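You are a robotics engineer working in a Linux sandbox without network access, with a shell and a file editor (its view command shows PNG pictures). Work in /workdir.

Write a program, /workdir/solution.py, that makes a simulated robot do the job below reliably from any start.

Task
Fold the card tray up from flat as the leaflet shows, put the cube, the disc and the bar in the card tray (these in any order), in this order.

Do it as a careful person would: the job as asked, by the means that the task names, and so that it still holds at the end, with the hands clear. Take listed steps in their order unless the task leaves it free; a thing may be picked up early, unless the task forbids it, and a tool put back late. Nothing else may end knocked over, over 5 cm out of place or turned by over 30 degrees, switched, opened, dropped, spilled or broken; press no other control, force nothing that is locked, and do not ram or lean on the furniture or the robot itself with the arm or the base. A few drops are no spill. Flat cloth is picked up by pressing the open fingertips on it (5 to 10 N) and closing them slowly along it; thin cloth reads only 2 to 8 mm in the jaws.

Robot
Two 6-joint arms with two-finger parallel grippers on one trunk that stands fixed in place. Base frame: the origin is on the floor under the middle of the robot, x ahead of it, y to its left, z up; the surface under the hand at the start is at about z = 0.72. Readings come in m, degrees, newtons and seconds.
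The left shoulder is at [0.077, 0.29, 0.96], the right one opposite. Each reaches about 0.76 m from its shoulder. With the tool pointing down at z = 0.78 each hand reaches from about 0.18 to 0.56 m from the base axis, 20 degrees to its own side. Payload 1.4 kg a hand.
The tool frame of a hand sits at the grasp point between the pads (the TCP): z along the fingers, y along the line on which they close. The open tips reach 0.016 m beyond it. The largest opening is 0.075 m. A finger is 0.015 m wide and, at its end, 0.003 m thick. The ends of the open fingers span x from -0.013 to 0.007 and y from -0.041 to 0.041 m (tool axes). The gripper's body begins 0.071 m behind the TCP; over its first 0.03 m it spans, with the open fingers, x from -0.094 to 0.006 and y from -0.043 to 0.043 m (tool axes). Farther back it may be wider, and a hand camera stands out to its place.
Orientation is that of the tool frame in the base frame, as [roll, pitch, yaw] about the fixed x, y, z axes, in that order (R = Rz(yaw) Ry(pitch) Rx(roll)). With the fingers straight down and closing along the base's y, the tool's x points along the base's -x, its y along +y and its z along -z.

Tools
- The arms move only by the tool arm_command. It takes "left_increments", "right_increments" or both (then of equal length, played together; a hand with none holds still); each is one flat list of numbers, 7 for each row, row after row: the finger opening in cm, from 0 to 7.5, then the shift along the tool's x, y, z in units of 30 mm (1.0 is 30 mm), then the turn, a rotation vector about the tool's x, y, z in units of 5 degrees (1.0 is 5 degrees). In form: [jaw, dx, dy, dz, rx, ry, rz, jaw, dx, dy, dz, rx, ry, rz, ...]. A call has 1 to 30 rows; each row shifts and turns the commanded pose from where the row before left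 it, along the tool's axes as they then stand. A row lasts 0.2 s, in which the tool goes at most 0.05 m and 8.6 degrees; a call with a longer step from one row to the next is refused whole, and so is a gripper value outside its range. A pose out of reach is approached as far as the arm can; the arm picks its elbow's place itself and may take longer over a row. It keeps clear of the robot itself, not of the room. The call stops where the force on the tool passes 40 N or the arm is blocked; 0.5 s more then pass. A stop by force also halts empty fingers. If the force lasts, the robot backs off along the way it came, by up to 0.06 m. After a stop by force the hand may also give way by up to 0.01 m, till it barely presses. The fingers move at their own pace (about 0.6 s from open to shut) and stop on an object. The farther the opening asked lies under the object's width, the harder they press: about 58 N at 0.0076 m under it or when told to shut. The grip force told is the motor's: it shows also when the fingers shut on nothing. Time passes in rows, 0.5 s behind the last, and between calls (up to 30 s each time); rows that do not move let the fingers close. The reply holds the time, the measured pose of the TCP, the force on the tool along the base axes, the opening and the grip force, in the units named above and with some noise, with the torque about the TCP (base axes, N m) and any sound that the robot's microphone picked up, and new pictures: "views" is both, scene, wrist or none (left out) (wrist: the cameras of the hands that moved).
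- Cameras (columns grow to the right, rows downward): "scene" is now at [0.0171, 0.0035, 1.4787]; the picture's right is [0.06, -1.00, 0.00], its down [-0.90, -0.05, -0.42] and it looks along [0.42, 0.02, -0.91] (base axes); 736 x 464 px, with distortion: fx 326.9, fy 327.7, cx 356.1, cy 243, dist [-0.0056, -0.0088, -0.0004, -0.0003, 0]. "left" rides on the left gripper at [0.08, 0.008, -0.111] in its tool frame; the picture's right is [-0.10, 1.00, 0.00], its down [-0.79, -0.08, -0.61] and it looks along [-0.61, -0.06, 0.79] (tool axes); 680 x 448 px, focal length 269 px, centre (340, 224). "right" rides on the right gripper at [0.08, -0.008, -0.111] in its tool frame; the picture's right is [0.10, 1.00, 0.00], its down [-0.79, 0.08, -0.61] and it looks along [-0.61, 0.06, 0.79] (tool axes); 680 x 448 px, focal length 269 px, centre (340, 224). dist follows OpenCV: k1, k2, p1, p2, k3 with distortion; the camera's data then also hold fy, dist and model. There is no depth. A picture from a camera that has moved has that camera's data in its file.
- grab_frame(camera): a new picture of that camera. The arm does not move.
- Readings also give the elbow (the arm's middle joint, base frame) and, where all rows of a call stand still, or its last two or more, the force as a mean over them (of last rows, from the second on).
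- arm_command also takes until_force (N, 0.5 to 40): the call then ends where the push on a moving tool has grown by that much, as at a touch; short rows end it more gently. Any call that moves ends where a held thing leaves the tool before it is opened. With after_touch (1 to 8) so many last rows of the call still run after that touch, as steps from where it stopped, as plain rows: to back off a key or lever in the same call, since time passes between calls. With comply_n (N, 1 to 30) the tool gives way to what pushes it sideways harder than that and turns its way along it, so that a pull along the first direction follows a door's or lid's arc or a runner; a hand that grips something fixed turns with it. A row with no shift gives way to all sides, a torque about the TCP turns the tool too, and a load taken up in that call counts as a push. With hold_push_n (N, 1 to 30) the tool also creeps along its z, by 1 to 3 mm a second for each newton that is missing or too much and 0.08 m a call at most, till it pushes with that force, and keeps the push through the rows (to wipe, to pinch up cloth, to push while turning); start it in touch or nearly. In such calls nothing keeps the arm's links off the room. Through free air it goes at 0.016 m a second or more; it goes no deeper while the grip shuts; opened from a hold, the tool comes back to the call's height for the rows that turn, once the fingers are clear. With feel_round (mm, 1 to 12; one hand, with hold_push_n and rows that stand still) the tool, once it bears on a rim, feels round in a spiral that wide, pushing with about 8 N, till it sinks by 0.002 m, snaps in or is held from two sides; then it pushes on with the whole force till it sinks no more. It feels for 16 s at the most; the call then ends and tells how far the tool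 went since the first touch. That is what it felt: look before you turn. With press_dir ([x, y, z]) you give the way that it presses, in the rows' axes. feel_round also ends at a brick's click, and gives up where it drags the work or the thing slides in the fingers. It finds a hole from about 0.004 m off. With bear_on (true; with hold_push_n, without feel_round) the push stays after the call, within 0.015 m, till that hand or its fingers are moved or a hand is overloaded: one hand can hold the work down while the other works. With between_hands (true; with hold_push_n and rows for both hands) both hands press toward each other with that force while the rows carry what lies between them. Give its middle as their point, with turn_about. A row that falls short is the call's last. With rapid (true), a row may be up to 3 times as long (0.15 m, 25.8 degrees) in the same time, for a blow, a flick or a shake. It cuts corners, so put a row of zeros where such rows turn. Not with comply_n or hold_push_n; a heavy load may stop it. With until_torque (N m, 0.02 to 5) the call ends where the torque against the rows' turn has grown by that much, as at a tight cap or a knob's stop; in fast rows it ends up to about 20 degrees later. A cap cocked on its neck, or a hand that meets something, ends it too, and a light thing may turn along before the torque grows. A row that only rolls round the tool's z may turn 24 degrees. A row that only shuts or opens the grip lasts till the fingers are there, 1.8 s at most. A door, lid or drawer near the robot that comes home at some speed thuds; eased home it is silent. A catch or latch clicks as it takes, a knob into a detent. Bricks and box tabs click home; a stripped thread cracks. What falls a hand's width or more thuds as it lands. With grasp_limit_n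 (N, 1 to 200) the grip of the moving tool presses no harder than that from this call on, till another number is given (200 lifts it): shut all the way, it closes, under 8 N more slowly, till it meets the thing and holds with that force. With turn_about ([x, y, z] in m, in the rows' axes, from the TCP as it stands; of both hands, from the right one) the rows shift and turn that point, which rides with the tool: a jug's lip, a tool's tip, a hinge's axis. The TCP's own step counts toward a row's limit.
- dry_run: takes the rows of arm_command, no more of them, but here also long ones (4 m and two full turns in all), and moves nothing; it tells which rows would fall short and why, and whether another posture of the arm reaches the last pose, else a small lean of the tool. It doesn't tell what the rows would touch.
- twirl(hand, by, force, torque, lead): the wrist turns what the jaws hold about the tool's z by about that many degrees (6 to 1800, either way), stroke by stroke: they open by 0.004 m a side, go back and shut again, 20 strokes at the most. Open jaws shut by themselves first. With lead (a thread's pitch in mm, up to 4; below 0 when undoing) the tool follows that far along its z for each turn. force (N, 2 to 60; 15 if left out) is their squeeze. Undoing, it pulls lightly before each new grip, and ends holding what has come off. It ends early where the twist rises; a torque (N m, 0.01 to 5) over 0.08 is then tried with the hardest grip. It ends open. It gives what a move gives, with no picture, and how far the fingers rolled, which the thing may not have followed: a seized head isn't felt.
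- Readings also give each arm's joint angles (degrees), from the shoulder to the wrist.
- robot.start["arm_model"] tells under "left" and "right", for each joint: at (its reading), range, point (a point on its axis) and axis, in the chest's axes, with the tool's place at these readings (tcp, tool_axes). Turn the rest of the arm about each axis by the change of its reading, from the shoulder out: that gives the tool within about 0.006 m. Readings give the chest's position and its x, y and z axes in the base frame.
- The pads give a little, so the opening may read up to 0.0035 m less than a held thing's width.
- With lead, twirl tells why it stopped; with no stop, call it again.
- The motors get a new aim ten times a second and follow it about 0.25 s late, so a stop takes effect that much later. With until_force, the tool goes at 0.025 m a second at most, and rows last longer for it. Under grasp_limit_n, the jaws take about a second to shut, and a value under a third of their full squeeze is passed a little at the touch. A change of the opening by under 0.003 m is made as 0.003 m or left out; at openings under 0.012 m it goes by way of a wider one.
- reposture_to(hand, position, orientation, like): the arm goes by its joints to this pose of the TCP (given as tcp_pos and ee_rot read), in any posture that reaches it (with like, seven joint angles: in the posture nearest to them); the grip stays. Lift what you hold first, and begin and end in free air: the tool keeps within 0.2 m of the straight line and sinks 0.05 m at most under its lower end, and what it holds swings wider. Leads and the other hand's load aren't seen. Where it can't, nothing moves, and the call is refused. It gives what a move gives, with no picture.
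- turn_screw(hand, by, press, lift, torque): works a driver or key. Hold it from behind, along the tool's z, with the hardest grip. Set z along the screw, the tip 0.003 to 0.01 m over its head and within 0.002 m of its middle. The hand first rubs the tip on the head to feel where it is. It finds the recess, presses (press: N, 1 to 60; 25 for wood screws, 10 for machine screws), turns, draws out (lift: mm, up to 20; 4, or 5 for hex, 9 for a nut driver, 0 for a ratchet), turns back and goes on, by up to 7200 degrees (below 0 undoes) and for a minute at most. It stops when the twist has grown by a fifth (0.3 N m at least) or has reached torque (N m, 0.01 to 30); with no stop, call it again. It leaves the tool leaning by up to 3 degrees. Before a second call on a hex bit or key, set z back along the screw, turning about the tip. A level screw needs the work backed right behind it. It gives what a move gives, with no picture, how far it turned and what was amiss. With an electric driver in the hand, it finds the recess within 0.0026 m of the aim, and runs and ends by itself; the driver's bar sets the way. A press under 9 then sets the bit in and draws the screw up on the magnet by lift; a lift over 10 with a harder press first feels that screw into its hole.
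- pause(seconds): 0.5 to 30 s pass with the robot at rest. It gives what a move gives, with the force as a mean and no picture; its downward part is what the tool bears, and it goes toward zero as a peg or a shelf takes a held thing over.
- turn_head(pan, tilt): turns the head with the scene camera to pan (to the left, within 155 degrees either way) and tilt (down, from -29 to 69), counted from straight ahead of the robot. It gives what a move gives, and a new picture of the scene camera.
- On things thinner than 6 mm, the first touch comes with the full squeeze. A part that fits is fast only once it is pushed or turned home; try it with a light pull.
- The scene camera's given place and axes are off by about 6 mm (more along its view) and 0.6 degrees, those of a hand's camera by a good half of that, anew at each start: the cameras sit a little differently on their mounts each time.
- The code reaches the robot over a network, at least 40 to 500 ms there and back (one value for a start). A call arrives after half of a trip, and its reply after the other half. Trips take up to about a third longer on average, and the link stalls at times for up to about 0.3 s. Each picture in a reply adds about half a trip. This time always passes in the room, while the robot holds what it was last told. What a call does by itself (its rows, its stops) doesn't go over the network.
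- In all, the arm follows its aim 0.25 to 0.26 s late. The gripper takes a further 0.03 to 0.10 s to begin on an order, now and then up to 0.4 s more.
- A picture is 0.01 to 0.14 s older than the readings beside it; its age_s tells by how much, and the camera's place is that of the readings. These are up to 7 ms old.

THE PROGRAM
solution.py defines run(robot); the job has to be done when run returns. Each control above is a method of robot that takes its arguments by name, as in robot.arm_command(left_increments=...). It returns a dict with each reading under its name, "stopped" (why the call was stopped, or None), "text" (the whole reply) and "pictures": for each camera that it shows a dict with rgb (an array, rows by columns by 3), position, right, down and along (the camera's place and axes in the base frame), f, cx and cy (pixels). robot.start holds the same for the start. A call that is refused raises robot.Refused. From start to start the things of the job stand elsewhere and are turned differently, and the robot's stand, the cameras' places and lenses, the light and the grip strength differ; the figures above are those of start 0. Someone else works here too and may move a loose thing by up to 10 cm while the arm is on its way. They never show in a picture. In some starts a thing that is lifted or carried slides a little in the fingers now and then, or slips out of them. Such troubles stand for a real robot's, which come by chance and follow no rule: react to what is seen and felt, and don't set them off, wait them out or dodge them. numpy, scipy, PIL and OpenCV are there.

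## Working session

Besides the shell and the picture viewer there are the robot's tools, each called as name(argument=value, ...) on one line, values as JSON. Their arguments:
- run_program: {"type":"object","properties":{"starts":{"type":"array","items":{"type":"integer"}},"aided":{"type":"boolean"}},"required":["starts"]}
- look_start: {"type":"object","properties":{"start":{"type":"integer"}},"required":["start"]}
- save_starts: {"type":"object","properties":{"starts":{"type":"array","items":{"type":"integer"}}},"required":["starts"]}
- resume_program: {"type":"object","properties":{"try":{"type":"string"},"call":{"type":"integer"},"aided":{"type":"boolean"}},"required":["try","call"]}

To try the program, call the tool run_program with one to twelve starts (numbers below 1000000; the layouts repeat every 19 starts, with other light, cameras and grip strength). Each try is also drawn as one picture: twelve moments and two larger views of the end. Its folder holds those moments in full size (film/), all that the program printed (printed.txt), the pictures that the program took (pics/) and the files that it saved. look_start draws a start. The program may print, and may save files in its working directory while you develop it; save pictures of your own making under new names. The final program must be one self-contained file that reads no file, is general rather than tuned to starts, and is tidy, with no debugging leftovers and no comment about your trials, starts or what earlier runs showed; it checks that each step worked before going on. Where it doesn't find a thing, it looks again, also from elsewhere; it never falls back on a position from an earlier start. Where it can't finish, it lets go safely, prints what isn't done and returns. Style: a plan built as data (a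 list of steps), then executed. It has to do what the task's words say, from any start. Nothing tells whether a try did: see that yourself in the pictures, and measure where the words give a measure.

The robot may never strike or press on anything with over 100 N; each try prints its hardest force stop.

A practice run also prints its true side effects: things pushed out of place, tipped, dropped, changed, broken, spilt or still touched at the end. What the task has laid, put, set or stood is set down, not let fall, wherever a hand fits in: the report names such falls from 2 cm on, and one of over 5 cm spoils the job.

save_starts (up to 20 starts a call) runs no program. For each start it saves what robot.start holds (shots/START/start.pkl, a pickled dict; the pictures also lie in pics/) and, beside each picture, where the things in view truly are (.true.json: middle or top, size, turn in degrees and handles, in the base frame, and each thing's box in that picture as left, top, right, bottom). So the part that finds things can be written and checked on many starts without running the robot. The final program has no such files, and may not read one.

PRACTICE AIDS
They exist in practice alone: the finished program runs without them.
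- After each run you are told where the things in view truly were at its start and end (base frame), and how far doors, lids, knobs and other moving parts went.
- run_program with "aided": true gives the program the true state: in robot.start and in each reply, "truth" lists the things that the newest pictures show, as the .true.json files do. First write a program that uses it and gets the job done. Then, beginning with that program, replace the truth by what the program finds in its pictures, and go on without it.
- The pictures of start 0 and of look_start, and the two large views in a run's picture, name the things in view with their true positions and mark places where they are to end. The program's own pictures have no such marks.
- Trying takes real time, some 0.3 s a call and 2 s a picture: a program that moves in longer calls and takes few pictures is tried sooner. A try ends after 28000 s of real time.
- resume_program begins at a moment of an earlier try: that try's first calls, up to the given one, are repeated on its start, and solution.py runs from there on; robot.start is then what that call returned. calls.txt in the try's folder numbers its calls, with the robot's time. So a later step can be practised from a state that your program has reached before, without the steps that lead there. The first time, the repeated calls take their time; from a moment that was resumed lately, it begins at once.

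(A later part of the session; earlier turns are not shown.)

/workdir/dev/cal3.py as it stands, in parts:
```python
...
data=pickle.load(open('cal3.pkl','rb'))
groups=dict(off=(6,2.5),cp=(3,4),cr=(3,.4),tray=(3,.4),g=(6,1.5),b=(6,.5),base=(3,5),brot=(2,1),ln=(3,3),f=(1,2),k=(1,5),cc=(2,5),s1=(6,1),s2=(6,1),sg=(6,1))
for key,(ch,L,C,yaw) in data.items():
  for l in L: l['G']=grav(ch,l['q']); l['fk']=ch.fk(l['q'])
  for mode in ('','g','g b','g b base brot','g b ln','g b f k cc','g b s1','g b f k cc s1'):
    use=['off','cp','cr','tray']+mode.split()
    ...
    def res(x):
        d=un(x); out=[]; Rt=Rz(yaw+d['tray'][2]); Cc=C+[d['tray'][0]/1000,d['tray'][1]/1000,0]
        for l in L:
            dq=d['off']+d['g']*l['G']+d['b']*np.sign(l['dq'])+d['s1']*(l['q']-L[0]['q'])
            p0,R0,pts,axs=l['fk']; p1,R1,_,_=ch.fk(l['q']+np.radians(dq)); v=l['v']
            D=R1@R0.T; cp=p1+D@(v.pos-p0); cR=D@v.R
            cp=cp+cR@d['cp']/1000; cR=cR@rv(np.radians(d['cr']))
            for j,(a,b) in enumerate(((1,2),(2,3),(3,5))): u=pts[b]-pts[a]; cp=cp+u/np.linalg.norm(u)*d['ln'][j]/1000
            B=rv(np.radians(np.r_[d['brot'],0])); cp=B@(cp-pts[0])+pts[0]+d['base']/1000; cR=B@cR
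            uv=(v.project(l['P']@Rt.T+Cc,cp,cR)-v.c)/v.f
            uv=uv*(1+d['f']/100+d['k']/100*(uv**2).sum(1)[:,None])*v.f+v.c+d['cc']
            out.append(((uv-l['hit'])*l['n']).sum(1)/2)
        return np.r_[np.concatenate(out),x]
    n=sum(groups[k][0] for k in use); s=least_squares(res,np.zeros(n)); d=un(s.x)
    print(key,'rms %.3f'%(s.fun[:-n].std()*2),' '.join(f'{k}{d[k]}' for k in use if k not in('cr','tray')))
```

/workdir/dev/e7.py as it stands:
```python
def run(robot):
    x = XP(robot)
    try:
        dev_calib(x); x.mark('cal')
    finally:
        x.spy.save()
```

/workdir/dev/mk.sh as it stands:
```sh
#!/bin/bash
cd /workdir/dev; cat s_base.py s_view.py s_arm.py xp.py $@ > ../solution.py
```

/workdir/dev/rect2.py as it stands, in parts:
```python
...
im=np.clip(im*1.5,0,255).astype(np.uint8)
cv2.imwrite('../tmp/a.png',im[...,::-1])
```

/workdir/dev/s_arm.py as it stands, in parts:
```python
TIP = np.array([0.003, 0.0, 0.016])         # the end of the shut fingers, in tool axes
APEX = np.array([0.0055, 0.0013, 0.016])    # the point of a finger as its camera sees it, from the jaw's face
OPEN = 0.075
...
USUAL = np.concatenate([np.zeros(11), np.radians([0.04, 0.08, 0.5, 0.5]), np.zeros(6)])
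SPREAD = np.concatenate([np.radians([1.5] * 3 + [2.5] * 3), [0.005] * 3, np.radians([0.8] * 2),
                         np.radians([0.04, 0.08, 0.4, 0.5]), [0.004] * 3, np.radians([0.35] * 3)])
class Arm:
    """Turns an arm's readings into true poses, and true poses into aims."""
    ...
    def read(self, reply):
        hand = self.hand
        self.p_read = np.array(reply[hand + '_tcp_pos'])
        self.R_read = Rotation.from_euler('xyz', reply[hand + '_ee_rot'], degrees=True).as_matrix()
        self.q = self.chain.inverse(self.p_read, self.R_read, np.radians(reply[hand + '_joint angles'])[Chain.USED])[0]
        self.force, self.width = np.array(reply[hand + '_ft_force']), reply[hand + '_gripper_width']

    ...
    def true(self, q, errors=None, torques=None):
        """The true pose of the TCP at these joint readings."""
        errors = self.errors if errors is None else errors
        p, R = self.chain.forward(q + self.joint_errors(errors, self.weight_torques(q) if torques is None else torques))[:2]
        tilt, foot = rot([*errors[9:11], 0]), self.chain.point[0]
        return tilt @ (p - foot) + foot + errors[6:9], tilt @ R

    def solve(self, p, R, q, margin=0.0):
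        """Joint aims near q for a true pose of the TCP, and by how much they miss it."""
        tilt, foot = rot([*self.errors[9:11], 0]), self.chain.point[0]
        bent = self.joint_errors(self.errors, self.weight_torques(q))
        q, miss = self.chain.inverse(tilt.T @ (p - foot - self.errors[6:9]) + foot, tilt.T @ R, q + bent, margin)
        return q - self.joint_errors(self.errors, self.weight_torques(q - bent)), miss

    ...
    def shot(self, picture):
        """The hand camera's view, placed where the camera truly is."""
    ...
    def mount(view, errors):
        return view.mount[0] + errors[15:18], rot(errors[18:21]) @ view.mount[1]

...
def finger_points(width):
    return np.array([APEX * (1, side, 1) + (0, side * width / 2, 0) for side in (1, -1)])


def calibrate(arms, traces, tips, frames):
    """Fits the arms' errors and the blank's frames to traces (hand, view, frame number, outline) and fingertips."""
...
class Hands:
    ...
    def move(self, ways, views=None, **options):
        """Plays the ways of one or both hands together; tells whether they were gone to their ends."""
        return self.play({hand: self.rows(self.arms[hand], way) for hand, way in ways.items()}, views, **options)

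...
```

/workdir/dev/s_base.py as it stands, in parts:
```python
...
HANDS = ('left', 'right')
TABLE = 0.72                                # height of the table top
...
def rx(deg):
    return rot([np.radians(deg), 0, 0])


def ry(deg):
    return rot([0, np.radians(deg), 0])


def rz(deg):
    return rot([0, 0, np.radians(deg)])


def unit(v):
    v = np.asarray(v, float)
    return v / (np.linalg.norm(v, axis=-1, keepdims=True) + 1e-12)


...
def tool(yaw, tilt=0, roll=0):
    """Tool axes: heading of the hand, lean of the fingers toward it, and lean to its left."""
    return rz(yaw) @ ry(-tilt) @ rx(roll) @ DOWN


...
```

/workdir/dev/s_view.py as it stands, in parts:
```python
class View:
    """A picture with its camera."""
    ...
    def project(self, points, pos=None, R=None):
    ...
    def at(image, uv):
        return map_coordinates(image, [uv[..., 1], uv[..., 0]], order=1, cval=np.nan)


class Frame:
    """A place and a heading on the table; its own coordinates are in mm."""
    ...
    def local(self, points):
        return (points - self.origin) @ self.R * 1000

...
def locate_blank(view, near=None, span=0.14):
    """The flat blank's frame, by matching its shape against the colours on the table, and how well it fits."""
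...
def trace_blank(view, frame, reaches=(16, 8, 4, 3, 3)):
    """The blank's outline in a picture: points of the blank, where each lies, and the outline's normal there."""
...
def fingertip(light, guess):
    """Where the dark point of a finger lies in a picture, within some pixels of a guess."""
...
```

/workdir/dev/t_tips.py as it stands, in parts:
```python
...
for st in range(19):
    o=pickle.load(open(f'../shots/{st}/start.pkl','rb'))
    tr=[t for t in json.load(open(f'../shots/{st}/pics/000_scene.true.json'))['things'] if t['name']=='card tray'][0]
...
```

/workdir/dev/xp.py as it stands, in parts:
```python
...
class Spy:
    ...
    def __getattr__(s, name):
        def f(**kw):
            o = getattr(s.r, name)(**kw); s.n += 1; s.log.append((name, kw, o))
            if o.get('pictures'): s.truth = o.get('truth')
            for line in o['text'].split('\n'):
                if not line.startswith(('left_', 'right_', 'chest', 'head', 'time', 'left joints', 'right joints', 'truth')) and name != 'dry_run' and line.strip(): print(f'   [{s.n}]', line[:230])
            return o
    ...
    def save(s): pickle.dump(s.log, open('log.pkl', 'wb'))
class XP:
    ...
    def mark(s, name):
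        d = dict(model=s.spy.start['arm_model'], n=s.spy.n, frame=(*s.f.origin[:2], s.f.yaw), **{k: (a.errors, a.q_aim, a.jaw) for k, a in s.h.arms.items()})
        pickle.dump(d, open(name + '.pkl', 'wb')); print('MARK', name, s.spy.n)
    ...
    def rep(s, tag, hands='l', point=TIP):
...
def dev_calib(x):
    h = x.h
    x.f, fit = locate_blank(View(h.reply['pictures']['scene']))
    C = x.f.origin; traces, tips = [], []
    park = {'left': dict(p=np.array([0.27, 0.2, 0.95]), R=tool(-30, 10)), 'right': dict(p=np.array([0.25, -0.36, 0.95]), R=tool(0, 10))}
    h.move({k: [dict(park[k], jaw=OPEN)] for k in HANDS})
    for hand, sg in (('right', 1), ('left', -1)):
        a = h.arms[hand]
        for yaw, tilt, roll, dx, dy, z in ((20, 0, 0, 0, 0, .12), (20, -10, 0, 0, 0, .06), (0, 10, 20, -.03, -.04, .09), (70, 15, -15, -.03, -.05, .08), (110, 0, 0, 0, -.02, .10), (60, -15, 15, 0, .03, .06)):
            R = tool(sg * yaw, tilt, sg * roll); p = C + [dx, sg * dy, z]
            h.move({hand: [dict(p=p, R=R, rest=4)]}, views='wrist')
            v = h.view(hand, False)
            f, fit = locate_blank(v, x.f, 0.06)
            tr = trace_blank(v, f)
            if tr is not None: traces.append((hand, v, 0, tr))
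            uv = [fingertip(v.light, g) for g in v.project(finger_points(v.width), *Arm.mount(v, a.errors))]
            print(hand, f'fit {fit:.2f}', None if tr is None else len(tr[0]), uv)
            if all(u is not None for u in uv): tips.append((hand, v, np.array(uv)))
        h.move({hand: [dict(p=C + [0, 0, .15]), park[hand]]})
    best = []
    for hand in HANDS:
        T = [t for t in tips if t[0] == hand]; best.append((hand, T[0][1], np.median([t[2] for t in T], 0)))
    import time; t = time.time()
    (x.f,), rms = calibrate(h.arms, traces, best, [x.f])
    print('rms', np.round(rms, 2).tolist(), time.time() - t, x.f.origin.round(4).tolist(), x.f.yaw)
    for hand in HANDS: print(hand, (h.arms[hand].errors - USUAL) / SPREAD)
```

run_program(starts=[4], aided=true)

```text
start 4: the program crashed; ended at 24 s after 8 calls; force stops 0; side effects: none; picture: runs/009_start4/film.png
truly, at the start (base frame, m): card tray middle [0.345, -0.142, 0.721], turned -100.0 degrees; cube middle [0.575, 0.168, 0.736], turned -15.0 degrees; card tray inside top [0.349, -0.143, 0.723], turned -100.0 degrees; disc middle [0.558, 0.042, 0.73], turned 167.0 degrees; bar middle [0.501, 0.132, 0.729], turned 168.0 degrees; card tray left inner wall middle [0.377, 0.039, 0.721], turned to 0.0 degrees (shut 90.0, open 0.0); card tray front wall middle [0.258, -0.126, 0.721], turned to 0.0 degrees (shut 90.0, open 0.0); card tray left front ear middle [0.281, -0.006, 0.721], turned to 0.0 degrees (shut 90.0, open 0.0); card tray left wall top middle [0.372, 0.011, 0.721], turned to 0.0 degrees (shut 90.0, open 0.0); card tray right front ear middle [0.238, -0.247, 0.721], turned to 0.0 degrees (shut 90.0, open 0.0); card tray right outer wall middle [0.323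, -0.265, 0.721], turned to 0.0 degrees (shut 90.0, open 0.0); card tray left outer wall middle [0.367, -0.019, 0.721], turned to 0.0 degrees (shut 90.0, open 0.0); card tray back wall middle [0.432, -0.157, 0.721], turned to 0.0 degrees (shut 90.0, open 0.0); card tray right wall top middle [0.318, -0.294, 0.721], turned to 0.0 degrees (shut 90.0, open 0.0); card tray right back ear middle [0.409, -0.277, 0.721], turned to 0.0 degrees (shut 90.0, open 0.0); card tray right inner wall middle [0.313, -0.323, 0.721], turned to 0.0 degrees (shut 90.0, open 0.0)
truly, at the end (base frame, m): card tray middle [0.345, -0.142, 0.721], turned -100.0 degrees; cube middle [0.575, 0.168, 0.736], turned -15.0 degrees; card tray inside top [0.349, -0.143, 0.723], turned -100.0 degrees; disc middle [0.558, 0.042, 0.73], turned 167.0 degrees; bar middle [0.501, 0.132, 0.729], turned 168.0 degrees; card tray right inner wall middle [0.313, -0.323, 0.721], turned to 0.0 degrees (shut 90.0, open 0.0); card tray right wall top middle [0.318, -0.294, 0.721], turned to 0.0 degrees (shut 90.0, open 0.0); card tray right front ear middle [0.238, -0.247, 0.721], turned to 0.0 degrees (shut 90.0, open 0.0); card tray right outer wall middle [0.323, -0.265, 0.721], turned to 0.0 degrees (shut 90.0, open 0.0); card tray right back ear middle [0.409, -0.277, 0.721], turned to 0.0 degrees (shut 90.0, open 0.0); card tray left inner wall middle [0.377, 0.039, 0.721], turned to 0.0 degrees (shut 90.0, open 0.0); card tray left front ear middle [0.281, -0.006, 0.721], turned to 0.0 degrees (shut 90.0, open 0.0); card tray left wall top middle [0.372, 0.011, 0.721], turned to 0.0 degrees (shut 90.0, open 0.0); black air hose middle [0.076, -0.491, 0.724]; black hose plug middle [0.174, -0.589, 0.727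], turned 45.0 degrees; card tray left outer wall middle [0.367, -0.019, 0.721], turned to 0.0 degrees (shut 90.0, open 0.0)
truly, parts that move: card tray left inner wall turns from 90 (shut) to 0 (open) degrees: 0 at the start, 0 to 0 on the way, 0 at the end; card tray front wall turns from 90 (shut) to 0 (open) degrees: 0 at the start, 0 to 0 on the way, 0 at the end; card tray left front ear turns from 90 (shut) to 0 (open) degrees: 0 at the start, 0 to 0 on the way, 0 at the end; card tray left wall top turns from 90 (shut) to 0 (open) degrees: 0 at the start, 0 to 0 on the way, 0 at the end; card tray right front ear turns from 90 (shut) to 0 (open) degrees: 0 at the start, 0 to 0 on the way, 0 at the end; card tray right outer wall turns from 90 (shut) to 0 (open) degrees: 0 at the start, 0 to 0 on the way, 0 at the end; card tray left outer wall turns from 90 (shut) to 0 (open) degrees: 0 at the start, 0 to 0 on the way, 0 at the end; card tray back wall turns from 90 (shut) to 0 (open) degrees: 0 at the start, 0 to 0 on the way, 0 at the end
right fit 0.84 81 [array([411.2, 195. ]), array([267.7, 183.8])]
right fit 0.80 75 [array([411.3, 195. ]), array([268.4, 183.8])]
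right fit 0.98 94 [array([411.4, 195. ]), array([268.3, 183.8])]
right fit 0.82 85 [array([411.4, 195. ]), array([268.2, 183.8])]
right fit 0.85 76 [array([411.3, 195.2]), array([268.4, 183.8])]
right fit 0.66 48 [array([411.2, 195. ]), array([268.5, 183.5])]
Traceback (most recent call last):
  File "solution.py", line 498, in run
    dev_calib(x); x.mark('cal')
    ~~~~~~~~~^^^
  File "solution.py", line 479, in dev_calib
    h.move({hand: [dict(p=p, R=R, rest=4)]}, views='wrist')
    ~~~~~~^^^^^^^^^^^^^^^^^^^^^^^^^^^^^^^^^^^^^^^^^^^^^^^^^
  File "solution.py", line 406, in move
    return self.play({hand: self.rows(self.arms[hand], way) for hand, way in ways.items()}, views, **options)
                            ~~~~~~~~~^^^^^^^^^^^^^^^^^^^^^^
  File "solution.py", line 398, in rows
    raise Trouble(f'the {arm.hand} hand cannot reach {np.round(tcp, 3)}')
<run_path>.Trouble: the left hand cannot reach [ 0.3 -0.1  0.9]
```

```bash
cd /workdir/dev; cat > map1.py <<'EOF'
exec(open('s_base.py').read()+open('s_view.py').read())
import json
cell=0.003; xs=np.arange(1.0,0.05,-cell); ys=np.arange(0.42,-0.6,-cell)
X,Y=np.meshgrid(xs,ys,indexing='ij'); P=np.stack([X,Y,X*0+TABLE],-1)
def px(p): return (int((0.42-p[1])/cell),int((1.0-p[0])/cell))
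tiles=[]
for st in range(19):
    o=pickle.load(open(f'../shots/{st}/start.pkl','rb')); im=np.zeros(X.shape+(3,),np.uint8)
    for c in ('left','right','scene'):
        v=View(o['pictures'][c]); uv=v.project(P).astype(np.float32); w=cv2.remap(v.rgb,uv[...,0],uv[...,1],cv2.INTER_LINEAR)
        hue=np.nan_to_num(v.at(v.hue,uv)); m=(np.abs(hue)>0.17)|(c=='scene')&(im.sum(2)==0)
        im[m]=w[m]
    im=(255*(im/255)**0.7).astype(np.uint8)
    T={}
    for c in ['scene','left','right']:
        for t in json.load(open(f'../shots/{st}/pics/000_{c}.true.json'))['things']: T[t['name']]=t
    for n in('cube','disc','bar'): cv2.circle(im,px(T[n]['centre']),8,(255,0,0),1)
    for s in(1,-1):
        cv2.circle(im,px((.06,.3*s)),int(.48/cell),(0,255,0),1)
    cv2.line(im,px((.1,0)),px((1,0)),(255,255,0),1)
    for x in (.2,.3,.4,.5,.6,.7): cv2.line(im,px((x,.01)),px((x,-.01)),(255,255,0),1)
    cv2.putText(im,str(st),(5,20),0,.7,(255,255,0),2); tiles.append(im)
tiles.append(tiles[0]*0)
cv2.imwrite('../tmp/a.png',np.vstack([np.hstack(tiles[i:i+5]) for i in range(0,20,5)])[...,::-1])
EOF
python3 map1.py
```

```text
(no output)
```

View /workdir/tmp/a.png

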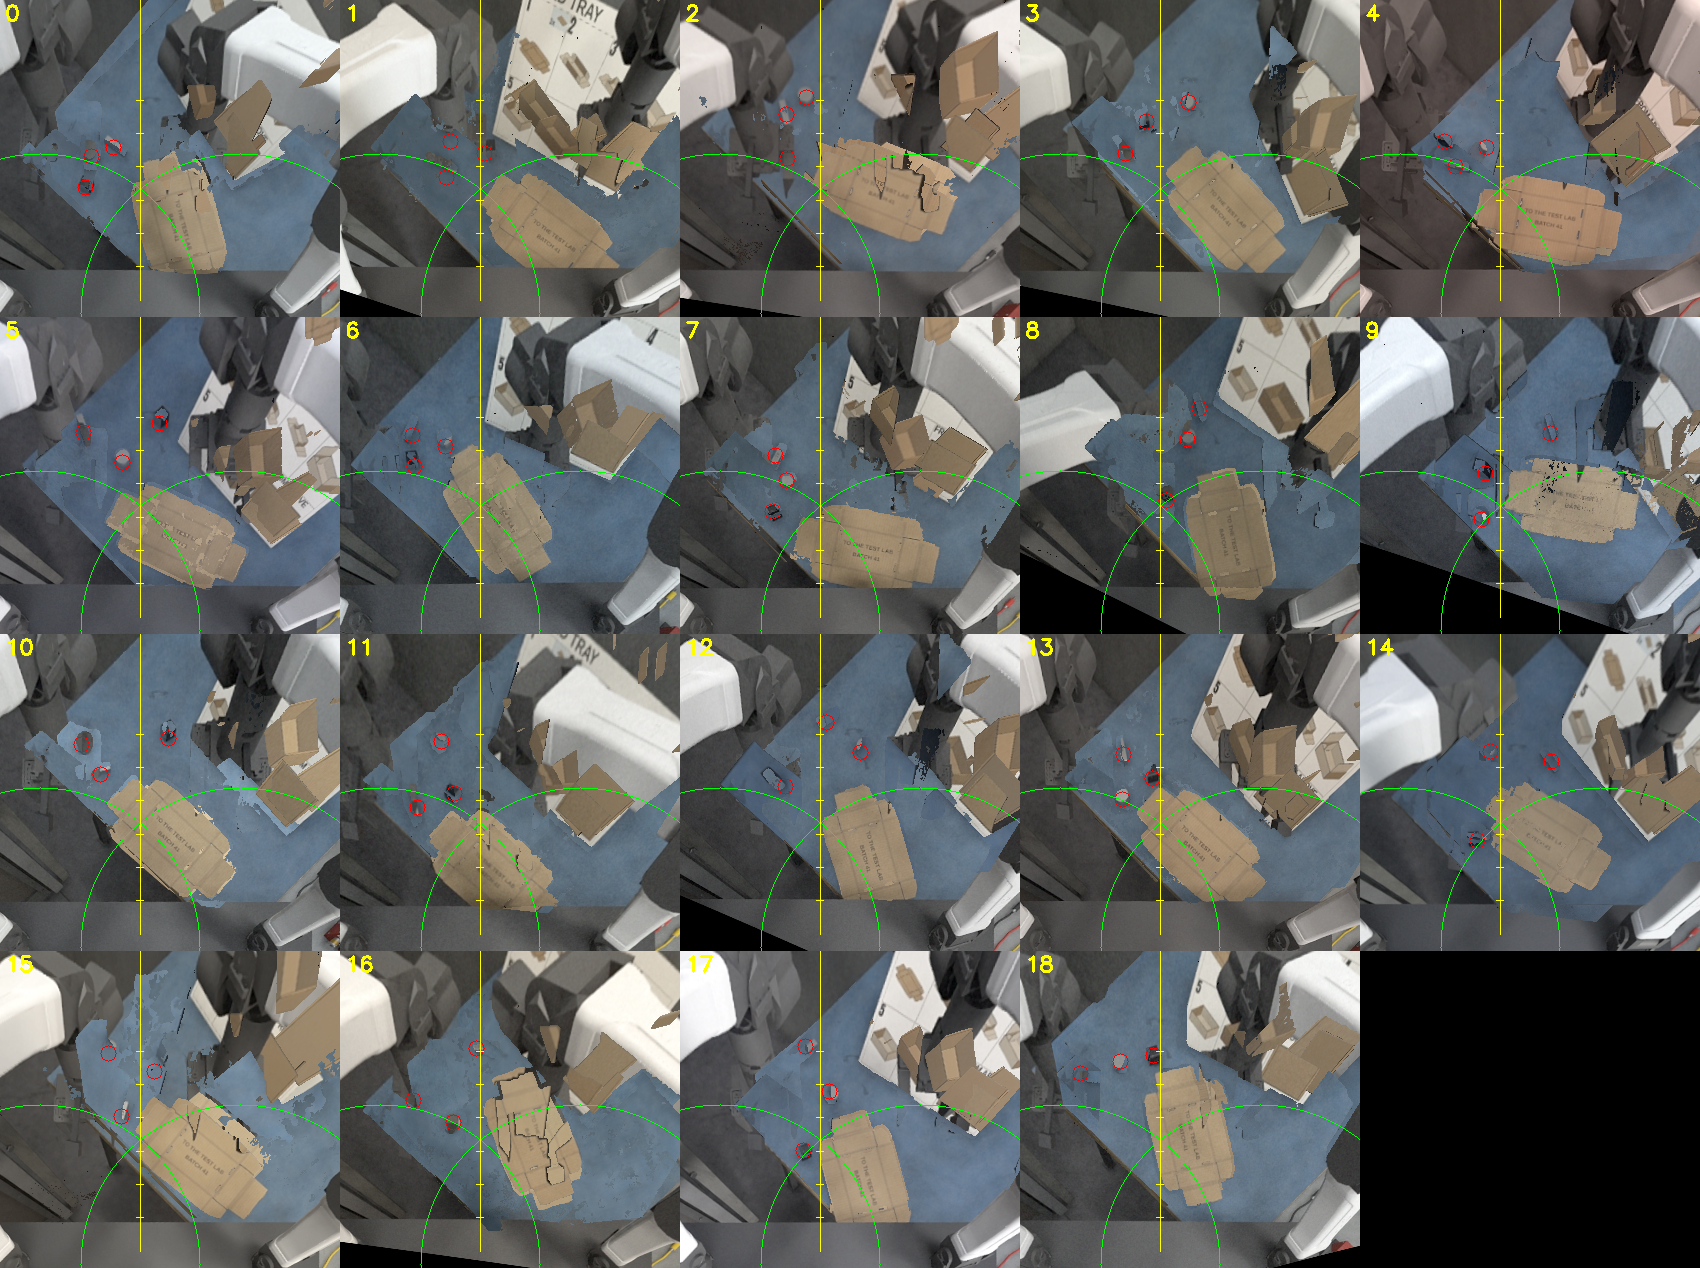

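```bash
cd /workdir/dev
python3 - <<'EOF'
s=open('xp.py').read()
a=s.index("        for yaw, tilt, roll, dx, dy, z in"); b=s.index("            h.move({hand: [dict(p=p, R=R, rest=4)]}")
s=s[:a]+'''        d = C - a.chain.point[0]; head = np.degrees(np.arctan2(d[1], d[0]))
        for yaw, tilt, roll, dist in ((0, 5, 0, .26), (0, 20, 0, .22), (-25, 10, 20, .24), (40, 20, -15, .24), (70, 5, -10, .24), (20, -5, 15, .2), (-30, 15, 0, .3)):
            for lean in range(0, 45, 4):
                R = rz(head) @ ry(-lean) @ tool(sg * yaw, tilt, sg * roll); p = C - R @ unit([-0.42, 0, 0.9]) * dist + R @ [-0.077, 0, 0.127]
                q, miss = a.solve(p - R @ TIP, R, a.q_aim, 0.15)
                if miss < 1e-3 and q[2] > np.radians(40): break
            print(lean, np.degrees(q), x.f.local(p))
'''+s[b:]
s=s.replace("h.move({hand: [dict(p=C + [0, 0, .15]), park[hand]]})","h.move({hand: [park[hand]]})")
open('xp.py','w').write(s)
EOF
./mk.sh e7.py
```

```text
(no output)
```

run_program(starts=[4], aided=true)

```text
start 4: the program ran to its end; ended at 51 s after 17 calls; force stops 0; side effects: none; picture: runs/010_start4/film.png
truly, at the start (base frame, m): card tray middle [0.345, -0.142, 0.721], turned -100.0 degrees; cube middle [0.575, 0.168, 0.736], turned -15.0 degrees; card tray inside top [0.349, -0.143, 0.723], turned -100.0 degrees; disc middle [0.558, 0.042, 0.73], turned 167.0 degrees; bar middle [0.501, 0.132, 0.729], turned 168.0 degrees; card tray left inner wall middle [0.377, 0.039, 0.721], turned to 0.0 degrees (shut 90.0, open 0.0); card tray front wall middle [0.258, -0.126, 0.721], turned to 0.0 degrees (shut 90.0, open 0.0); card tray left front ear middle [0.281, -0.006, 0.721], turned to 0.0 degrees (shut 90.0, open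 0.0); card tray left wall top middle [0.372, 0.011, 0.721], turned to 0.0 degrees (shut 90.0, open 0.0); card tray right front ear middle [0.238, -0.247, 0.721], turned to 0.0 degrees (shut 90.0, open 0.0); card tray right outer wall middle [0.323, -0.265, 0.721], turned to 0.0 degrees (shut 90.0, open 0.0); card tray left outer wall middle [0.367, -0.019, 0.721], turned to 0.0 degrees (shut 90.0, open 0.0); card tray back wall middle [0.432, -0.157, 0.721], turned to 0.0 degrees (shut 90.0, open 0.0); card tray right wall top middle [0.318, -0.294, 0.721], turned to 0.0 degrees (shut 90.0, open 0.0); card tray right back ear middle [0.409, -0.277, 0.721], turned to 0.0 degrees (shut 90.0, open 0.0); card tray right inner wall middle [0.313, -0.323, 0.721], turned to 0.0 degrees (shut 90.0, open 0.0)
truly, at the end (base frame, m): card tray middle [0.345, -0.142, 0.721], turned -100.0 degrees; cube middle [0.575, 0.168, 0.736], turned -15.0 degrees; card tray inside top [0.349, -0.143, 0.723], turned -100.0 degrees; disc middle [0.558, 0.042, 0.73], turned 167.0 degrees; bar middle [0.501, 0.132, 0.729], turned 168.0 degrees; card tray right inner wall middle [0.313, -0.323, 0.721], turned to 0.0 degrees (shut 90.0, open 0.0); card tray right wall top middle [0.318, -0.294, 0.721], turned to 0.0 degrees (shut 90.0, open 0.0); card tray right front ear middle [0.238, -0.247, 0.721], turned to 0.0 degrees (shut 90.0, open 0.0); card tray right outer wall middle [0.323, -0.265, 0.721], turned to 0.0 degrees (shut 90.0, open 0.0); card tray right back ear middle [0.409, -0.277, 0.721], turned to 0.0 degrees (shut 90.0, open 0.0); card tray left inner wall middle [0.377, 0.039, 0.721], turned to 0.0 degrees (shut 90.0, open 0.0); card tray left front ear middle [0.281, -0.006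, 0.721], turned to 0.0 degrees (shut 90.0, open 0.0); card tray left wall top middle [0.372, 0.011, 0.721], turned to 0.0 degrees (shut 90.0, open 0.0); black air hose middle [0.076, -0.491, 0.724]; black hose plug middle [0.174, -0.589, 0.727], turned 45.0 degrees; card tray left outer wall middle [0.367, -0.019, 0.721], turned to 0.0 degrees (shut 90.0, open 0.0)
truly, parts that move: card tray left inner wall turns from 90 (shut) to 0 (open) degrees: 0 at the start, 0 to 0 on the way, 0 at the end; card tray front wall turns from 90 (shut) to 0 (open) degrees: 0 at the start, 0 to 0 on the way, 0 at the end; card tray left front ear turns from 90 (shut) to 0 (open) degrees: 0 at the start, 0 to 0 on the way, 0 at the end; card tray left wall top turns from 90 (shut) to 0 (open) degrees: 0 at the start, 0 to 0 on the way, 0 at the end; card tray right front ear turns from 90 (shut) to 0 (open) degrees: 0 at the start, 0 to 0 on the way, 0 at the end; card tray right outer wall turns from 90 (shut) to 0 (open) degrees: 0 at the start, 0 to 0 on the way, 0 at the end; card tray left outer wall turns from 90 (shut) to 0 (open) degrees: 0 at the start, 0 to 0 on the way, 0 at the end; card tray back wall turns from 90 (shut) to 0 (open) degrees: 0 at the start, 0 to 0 on the way, 0 at the end
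0 [ 27.8  14.5 119.8  40.   90.    0. ] [ 26.5 -32.9 105.3]
right fit 0.85 88 [None, array([268.4, 183.8])]
0 [ 27.8   9.  140.1  10.1  90.    0. ] [ 25.  -31.   62.5]
right fit 0.78 85 [array([411.4, 195. ]), array([268.3, 183.8])]
0 [ 11.8  10.6 135.2  20.4  71.7   9.3] [ 39.4 -30.4  79.5]
right fit 0.95 87 [array([412.4, 186. ]), array([268.3, 183.8])]
0 [ 30.3  -0.8 150.1   5.1  90.2 -34.9] [ 47.4 -33.2  73.8]
right fit 0.78 82 [array([411.4, 195. ]), array([268.4, 183.8])]
0 [ 31.    9.7 132.2  26.2  89.4 -66.3] [35.5 -4.5 86.6]
right fit 0.84 72 [array([411.2, 195. ]), array([268.6, 183.5])]
0 [ 22.5  42.8  92.7  54.8  78.5 -25.8] [ 9.8 10.5 52.8]
right fit 0.74 62 [array([411.3, 195.2]), array([268.7, 183.2])]
0 [ 37.9  -2.3 132.9  37.1  99.6  39.1] [ 13.2 -84.6 127. ]
right fit 0.96 120 [array([411.3, 195. ]), array([268.4, 183.8])]
4 [57.7 55.2 53.6 61.2 90.  -0. ] [-36.1 -33.9 102.1]
left fit 0.83 99 [array([405.7, 183.8]), array([265.7, 195. ])]
0 [57.7 47.5 78.1 33.3 90.  -0. ] [-29.  -27.3  62.5]
left fit 0.76 98 [array([405.7, 183.8]), array([264.7, 192. ])]
0 [48.7 49.1 73.1 41.6 73.4 16.4] [-43.2 -24.7  79.5]
left fit 0.84 97 [array([405.8, 183.5]), array([265.7, 195. ])]
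0 [ 59.   37.9  94.7  21.5  89.7 -36. ] [-51.5 -26.4  73.8]
left fit 0.71 88 [array([405.8, 183.8]), array([265.8, 195. ])]
0 [ 59.5  51.6  65.1  51.2  89.1 -67.7] [-35.8   0.4  86.6]
left fit 0.82 81 [array([405.5, 183.5]), array([266. , 194.5])]
20 [ 53.7  68.2  40.6  61.   76.9 -24.5] [-21.5  -0.7  50.3]
left fit 0.73 76 [array([405.6, 183.8]), array([265.8, 195. ])]
0 [63.2 41.2 73.  52.4 98.7 34.5] [-24.7 -82.  127. ]
left fit 1.02 121 [array([405.8, 183.8]), array([265.7, 195. ])]
rms [0.24, 0.42, 0.28, 0.49, 0.59, 0.25, 0.71, 0.66, 1.02, 0.57, 0.69, 1.31, 0.33, 1.2] 0.8999698162078857 [0.353, -0.1499, 0.72] -100.51412141997605
left [ 0.7  0.4 -1.  -1.3 -0.1 -1.  -0.1  0.9 -1.   0.5 -0.9 -1.5 -0.3  2.4  0.9 -0.6 -0.1 -1.  -1.2  2.6 -1.1]
right [ 0.  -0.9  0.  -0.4  0.8 -1.2 -0.4 -0.9 -0.8  0.3 -1.1  0.8 -1.   1.4  0.5 -0.9 -0.2 -0.2 -0.5  2.6  1.2]
MARK cal 17
```

```bash
cd /workdir/dev; cat > t_apex.py <<'EOF'
exec(open('s_base.py').read()+open('s_view.py').read()+open('s_arm.py').read())
np.set_printoptions(precision=2,suppress=True,linewidth=200)
def load(runs,F):
    traces=[];tips={h:[] for h in HANDS}
    arms=None
    for r in runs:
        log=pickle.load(open(f'../runs/{r}/log.pkl','rb')); arms=arms or {h:Arm(log[0][2],h) for h in HANDS}
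        for i,(nm,kw,o) in enumerate(log):
            for h in HANDS:
                if i and h in o.get('pictures',{}):
                    arms[h].read(o); v=arms[h].shot(o['pictures'][h]); f,fit=locate_blank(v,F,0.06); tr=trace_blank(v,f)
                    if tr is not None: traces.append((h,v,0,tr))
                    if v.width>0.07:
                        uv=[fingertip(v.light,g) for g in v.project(finger_points(v.width),*Arm.mount(v,USUAL))]
                        if all(u is not None for u in uv): tips[h].append((v,uv))
    return arms,traces,[(h,t[0][0],np.median([x[1] for x in t],0)) for h,t in tips.items() if t]
F=Frame(.345,-.142,-100)
arms,traces,tips=load(['003_start4','010_start4'],F)
(f,),rms=calibrate(arms,traces,[],[F]); print(np.mean(rms),np.array(rms[-14:]))
for h,v,uv in tips:
    e=arms[h].errors; print(h,(e-USUAL)/SPREAD, v.width)
    pos,R=Arm.mount(v,e); rays=[R@np.r_[(x-v.c)/v.f,1] for x in uv]
    print([ (pos+r*(0.016-pos[2])/r[2])*1000 for r in rays])
F=Frame(.358,-.118,-133)
arms,traces,_=load(['003_start13'],F)
(f,),rms=calibrate(arms,traces,[],[F]); print(np.mean(rms))
o=pickle.load(open('../shots/13/start.pkl','rb'))
for h in HANDS:
    e=arms[h].errors; print(h,(e-USUAL)/SPREAD)
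    arms[h].read(o); v=arms[h].shot(o['pictures'][h]); pos,R=Arm.mount(v,e)
    uv=[fingertip(v.light,g) for g in v.project(finger_points(v.width),pos,R)]
    rays=[R@np.r_[(x-v.c)/v.f,1] for x in uv if x is not None]
    print([ (pos+r*(0.016-pos[2])/r[2])*1000 for r in rays])
EOF
time python3 t_apex.py
```

```text
0.8374640775555903 [0.4  0.43 0.64 0.61 0.46 0.75 0.61 0.93 0.79 0.55 0.34 1.08 0.55 0.63]
left [ 0.31  1.31 -0.26 -1.22 -0.21 -1.08 -0.56 -0.58  0.2   0.19 -1.73 -1.33 -1.22 -0.67  1.93  0.79  0.56 -1.97 -0.25 -0.65  0.08] 0.075
[array([ 5.3 , 41.32, 16.  ]), array([  5.63, -39.92,  16.  ])]
right [-0.01 -0.07 -0.   -0.71  0.81 -0.93  0.25  0.75  0.17 -0.08 -0.7   0.22  0.39  0.09  1.33  0.16 -0.43 -0.99 -0.35  0.1  -0.11] 0.075
[array([ 6.  , 40.05, 16.  ]), array([  5.24, -40.35,  16.  ])]
0.7339652940620994
left [-0.34 -0.47  0.74 -0.24 -0.45  0.56  0.07  0.41 -1.16  0.3  -0.63 -0.16 -2.48 -0.91  0.54  1.1  -0.03 -1.12  0.23  0.03 -0.03]
[array([  3.38, -42.29,  16.  ])]
right [-0.38  0.54  0.14 -0.68 -0.78 -0.14 -0.23 -0.39  0.23 -0.03 -0.98 -1.28 -0.07  0.35  0.88 -0.47 -0.77 -0.45  0.3   0.51  0.14]
[array([ 4.27, 39.8 , 16.  ]), array([  4.45, -40.27,  16.  ])]
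real	0m16.265s
user	0m15.992s
sys	0m0.464s
```

```bash
cd /workdir/dev; python3 - <<'EOF'
s=open('cal3.py').read()
s=s.replace("sg=(6,1))","sc=(1,2))").replace("for mode in ('','g','g b','g b base brot','g b ln','g b f k cc','g b s1','g b f k cc s1')","for mode in ('g b base brot sc','g b base brot sc f k cc')").replace("l['P']@Rt.T+Cc","l['P']*(1+d['sc']/100)@Rt.T+Cc").replace("g=(6,1.5)","g=(6,.5)").replace("/2)\n","/1.)\n").replace("std()*2","std()").replace("if k not in('cr','tray')","if k not in('off','tray')")
open('cal4.py','w').write(s)
EOF
python3 cal4.py
```

```text
(4, 'left') rms 0.469 cp[  3.3    3.17 -10.13] cr[-0.25 -0.11  0.01] g[ 0.    0.02 -0.17 -0.05  0.54 -0.  ] b[-0.05 -0.07 -0.01  0.02 -0.1  -0.09] base[-9.97  0.07 -0.75] brot[ 0.53 -1.39] sc[0.48]
(4, 'left') rms 0.465 cp[ 3.37  3.04 -9.67] cr[-0.36 -0.08  0.01] g[-0.    0.02 -0.16 -0.05  0.54  0.  ] b[-0.05 -0.07 -0.01  0.02 -0.1  -0.1 ] base[-10.06   0.03  -0.63] brot[ 0.56 -1.37] sc[0.39] f[0.02] k[-0.26] cc[0.25 0.48]
(4, 'right') rms 0.442 cp[-1.5   1.49 -3.36] cr[-0.01  0.15  0.11] g[-0.    0.02  0.17  0.52  0.65  0.  ] b[-0.07 -0.05 -0.   -0.08 -0.09 -0.06] base[-5.08  2.19  1.1 ] brot[-0.02 -0.96] sc[-0.19]
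(4, 'right') rms 0.429 cp[-1.31  1.2  -3.4 ] cr[-0.19  0.14  0.08] g[0.   0.04 0.16 0.54 0.7  0.  ] b[-0.06 -0.06 -0.01 -0.08 -0.09 -0.06] base[-4.68  2.37 -0.23] brot[ 0.02 -1.02] sc[-0.55] f[0.48] k[-0.22] cc[0.13 0.65]
(13, 'left') rms 0.463 cp[-0.91 -0.36 -6.5 ] cr[-0.01  0.06 -0.19] g[ 0.    0.04 -0.02 -0.11 -0.25  0.  ] b[-0.1  -0.06 -0.01 -0.03 -0.08 -0.06] base[-0.97  4.33 -5.28] brot[ 0.6  -0.34] sc[-0.26]
(13, 'left') rms 0.459 cp[-0.82 -0.58 -6.96] cr[-0.12  0.07 -0.18] g[ 0.    0.04 -0.01 -0.06 -0.17 -0.  ] b[-0.1  -0.05 -0.01 -0.03 -0.08 -0.06] base[-0.72  4.18 -5.78] brot[ 0.53 -0.37] sc[-0.43] f[0.38] k[0.01] cc[0.16 0.48]
(13, 'right') rms 0.549 cp[-2.08  0.73  1.7 ] cr[ 0.27 -0.25  0.14] g[ 0.   -0.01  0.19  0.57  0.64 -0.  ] b[-0.12 -0.04 -0.01 -0.06 -0.11 -0.05] base[-6.94 -0.23  3.7 ] brot[-0.42 -0.54] sc[-0.39]
(13, 'right') rms 0.514 cp[-1.89  1.59 -0.06] cr[-0.05 -0.24  0.11] g[-0.    0.04  0.13  0.57  0.79  0.  ] b[-0.11 -0.05 -0.02 -0.06 -0.09 -0.05] base[-6.08 -0.32 -0.94] brot[-0.16 -0.97] sc[-1.16] f[1.14] k[0.03] cc[0.42 1.87]
```

```bash
cd /workdir/dev; sed -i 's/^APEX = np.array(\[0.0055, 0.0013, 0.016\]) /APEX = np.array([0.005, 0.0025, 0.016])  /' s_arm.py; sed -i "s/^            print(lean, np.degrees(q).*//; s/^            print(hand, f'fit.*//" xp.py; cat > e8.py <<'EOF'
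def finger(side, jaw):
    return np.array([0.003, side * jaw / 2, 0.016])
def scoop(x, hand, e, d, R, side, jaw, push=12, hover=0.5, rise=18, gap=4):
    h = x.h; a = h.arms[hand]; e = np.array(e, float); d = np.array(d, float); k = hand[0]; pt = finger(side, jaw)
    P = lambda t, z: x.T(*(e + t * d), z)
    h.move({hand: [dict(p=P(-gap, 30), R=R, jaw=jaw, point=pt), dict(p=P(-gap, 8), step=.01, rest=2), dict(p=P(-gap, -3), step=.003, rest=2)]})
    z0 = x.f.local(a.at(pt))[2]; x.rep('touch', k, pt)
    h.move({hand: [dict(p=P(push, z0 + hover), point=pt, step=.003, rest=1)]}, views='wrist'); x.rep('push', k, pt)
    h.move({hand: [dict(p=P(push, z0 + rise), point=pt, step=.002, rest=1)]}, views='both'); x.rep('rise', k, pt)
def run(robot):
    x = XP(robot); h = x.h; T = x.T
    try:
        dev_calib(x)
        for hand, R, p in (('left', tool(-70, 10), (-230, 30)), ('left', tool(-70, 30), (-230, 30)), ('right', tool(30, 0), (60, 10)), ('right', tool(30, 20), (60, 10))):
            h.move({hand: [dict(p=T(*p, 40), R=R, jaw=0), dict(p=T(*p, 8), step=.01, rest=2)]})
            for z in (-1, -4):
                h.move({hand: [dict(p=T(*p, z + 3 * (hand == 'right')), step=.003, rest=2)]}); x.rep('touch', hand[0])
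        x.mark('hold')
        h.move({'left': [dict(p=T(-230, 30, 50)), dict(p=T(-100, -100, 70), R=tool(-100, 20, 0))]})
        for roll in (10, 20):
            # fingers lean toward the back (+y of the tray)
            R = x.f.R @ rx(roll) @ tool(0, 20)
            scoop(x, 'left', (-60, -115), (0, 1), R, -1, 0.04)
            h.move({'left': [dict(p=T(-60, -130, 15), point=finger(-1, .04), step=.01), dict(p=T(-60, -130, 30))]}, views='scene'); x.rep('off')
    finally:
        x.spy.save()
EOF
./mk.sh e8.py
```

```text
(no output)
```

run_program(starts=[4], aided=true)

```text
start 4: the program ran to its end; ended at 99 s after 38 calls; force stops 0; side effects: lab tray is still touched; picture: runs/011_start4/film.png
truly, at the start (base frame, m): card tray middle [0.345, -0.142, 0.721], turned -100.0 degrees; cube middle [0.575, 0.168, 0.736], turned -15.0 degrees; card tray inside top [0.349, -0.143, 0.723], turned -100.0 degrees; disc middle [0.558, 0.042, 0.73], turned 167.0 degrees; bar middle [0.501, 0.132, 0.729], turned 168.0 degrees; card tray left inner wall middle [0.377, 0.039, 0.721], turned to 0.0 degrees (shut 90.0, open 0.0); card tray front wall middle [0.258, -0.126, 0.721], turned to 0.0 degrees (shut 90.0, open 0.0); card tray left front ear middle [0.281, -0.006, 0.721], turned to 0.0 degrees (shut 90.0, open 0.0); card tray left wall top middle [0.372, 0.011, 0.721], turned to 0.0 degrees (shut 90.0, open 0.0); card tray right front ear middle [0.238, -0.247, 0.721], turned to 0.0 degrees (shut 90.0, open 0.0); card tray right outer wall middle [0.323, -0.265, 0.721], turned to 0.0 degrees (shut 90.0, open 0.0); card tray left outer wall middle [0.367, -0.019, 0.721], turned to 0.0 degrees (shut 90.0, open 0.0); card tray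 back wall middle [0.432, -0.157, 0.721], turned to 0.0 degrees (shut 90.0, open 0.0); card tray right wall top middle [0.318, -0.294, 0.721], turned to 0.0 degrees (shut 90.0, open 0.0); card tray right back ear middle [0.409, -0.277, 0.721], turned to 0.0 degrees (shut 90.0, open 0.0); card tray right inner wall middle [0.313, -0.323, 0.721], turned to 0.0 degrees (shut 90.0, open 0.0)
truly, at the end (base frame, m): card tray middle [0.345, -0.142, 0.721], turned -100.0 degrees; cube middle [0.575, 0.168, 0.736], turned -15.0 degrees; card tray inside top [0.349, -0.142, 0.723], turned -100.0 degrees; disc middle [0.558, 0.042, 0.73], turned 167.0 degrees; bar middle [0.501, 0.132, 0.729], turned 168.0 degrees; card tray right outer wall middle [0.323, -0.265, 0.721], turned to 0.0 degrees (shut 90.0, open 0.0); card tray left front ear middle [0.281, -0.006, 0.722], turned to -0.0 degrees (shut 90.0, open 0.0); card tray front wall middle [0.259, -0.126, 0.722], turned to 1.1 degrees (shut 90.0, open 0.0); card tray right wall top middle [0.318, -0.294, 0.722], turned to -0.0 degrees (shut 90.0, open 0.0); card tray right back ear middle [0.409, -0.277, 0.721], turned to 0.0 degrees (shut 90.0, open 0.0); card tray back wall middle [0.432, -0.157, 0.721], turned to 0.0 degrees (shut 90.0, open 0.0); card tray right front ear middle [0.239, -0.247, 0.722], turned to 0.0 degrees (shut 90.0, open 0.0); card tray right inner wall middle [0.313, -0.323, 0.722], turned to -0.0 degrees (shut 90.0, open 0.0); card tray left outer wall middle [0.367, -0.019, 0.721], turned to -0.0 degrees (shut 90.0, open 0.0); card tray left wall top middle [0.373, 0.011, 0.722], turned to -0.0 degrees (shut 90.0, open 0.0); card tray left inner wall middle [0.378, 0.04, 0.722], turned to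 -0.0 degrees (shut 90.0, open 0.0)
truly, parts that move: card tray left inner wall turns from 90 (shut) to 0 (open) degrees: 0 at the start, 0 to 0 on the way, -0 at the end; card tray front wall turns from 90 (shut) to 0 (open) degrees: 0 at the start, 0 to 1.2 on the way, 1.1 at the end; card tray left front ear turns from 90 (shut) to 0 (open) degrees: 0 at the start, 0 to 0 on the way, -0 at the end; card tray left wall top turns from 90 (shut) to 0 (open) degrees: 0 at the start, 0 to 0 on the way, -0 at the end; card tray right front ear turns from 90 (shut) to 0 (open) degrees: 0 at the start, 0 to 0 on the way, 0 at the end; card tray right outer wall turns from 90 (shut) to 0 (open) degrees: 0 at the start, 0 to 0 on the way, 0 at the end; card tray left outer wall turns from 90 (shut) to 0 (open) degrees: 0 at the start, 0 to 0 on the way, -0 at the end; card tray back wall turns from 90 (shut) to 0 (open) degrees: 0 at the start, 0 to 0 on the way, 0 at the end
rms [0.38, 0.27, 0.41, 0.46, 0.47, 0.3, 0.49, 0.5, 0.59, 0.63, 0.19, 0.85, 0.48, 0.71] 0.7528588771820068 [0.3495, -0.1492, 0.72] -100.15530887582516
left [ 0.8  0.4 -0.9 -1.2 -0.3 -0.6  0.1  0.3 -0.4  1.6 -1.2 -1.6 -0.3  2.1  0.7  0.3  0.1 -1.6 -1.   0.5 -0.8]
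right [ 0.1 -0.8 -0.1 -0.5  0.9 -1.2 -0.4 -0.3 -0.8  0.1 -0.8  1.3  0.1  0.9  0.2 -0.3 -0.4 -1.1 -0.9  1.6  0.9]
 19 touch: l aim [-230.   30.   -1.] at [-232.2   29.9    1.8] F [-0.7 -0.6  1.6]
 20 touch: l aim [-230.   30.   -4.] at [-232.3   29.4   -0.1] F [0.8 2.  6.5]
 22 touch: l aim [-230.   30.   -1.] at [-232.9   28.     0.9] F [-1.1 -0.7  7. ]
 23 touch: l aim [-230.   30.   -4.] at [-232.8   27.5    0.2] F [-2.4 -4.9 14.8]
 25 touch: r aim [60. 10.  2.] at [61.4  9.4  3.5] F [ 0.7 -0.8  1.7]
 26 touch: r aim [60. 10. -1.] at [61.5  9.   2.4] F [ 0.6 -0.8  7.6]
 28 touch: r aim [60. 10.  2.] at [62.5  7.8  3. ] F [ 0.2 -1.8 10.7]
 29 touch: r aim [60. 10. -1.] at [62.6  7.8  2. ] F [ 2.7 -6.6 27.1]
MARK hold 29
 31 touch: l aim [ -60. -119.   -3.] at [ -61.7 -121.2   -1. ] F [-1.6  0.2  5.3]
 32 push: l aim [ -60.  -103.    -0.5] at [ -61.8 -110.5   -0.2] F [-2.3 -5.3  1.4] |  tray [-6.3 -5.7  1. ] -100 0
 33 rise: l aim [ -60. -103.   17.] at [ -59.5 -105.6   14.8] F [ 1.2  0.1 -3. ] | fw=1 tray [-6.3 -5.7  1. ] -100 0
 34 off: l aim [ -60.  -110.3   33.5] at [ -58.5 -110.6   32.4] F [-0.4  1.5 -2.8] | fw=1 tray [-6.3 -5.7  1. ] -100 0
 35 touch: l aim [ -60. -119.   -3.] at [ -61.7 -121.6   -1.2] F [-2.1 -1.8  8.1]
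 36 push: l aim [ -60.  -103.    -0.7] at [ -62.9 -118.6   -1.4] F [ -3.7 -10.8  13.4] | fw=1 tray [-6.3 -5.7  1. ] -100 0
 37 rise: l aim [ -60.  -103.    16.8] at [ -58.4 -105.5   14.5] F [ 0.2  0.3 -3.2] | fw=1 tray [-6.3 -5.7  1. ] -100 0
 38 off: l aim [ -60.  -111.2   36.8] at [ -61.3 -107.    35.7] F [ 0.   2.  -4.3] | fw=1 tray [-6.3 -5.7  1. ] -100 0
```

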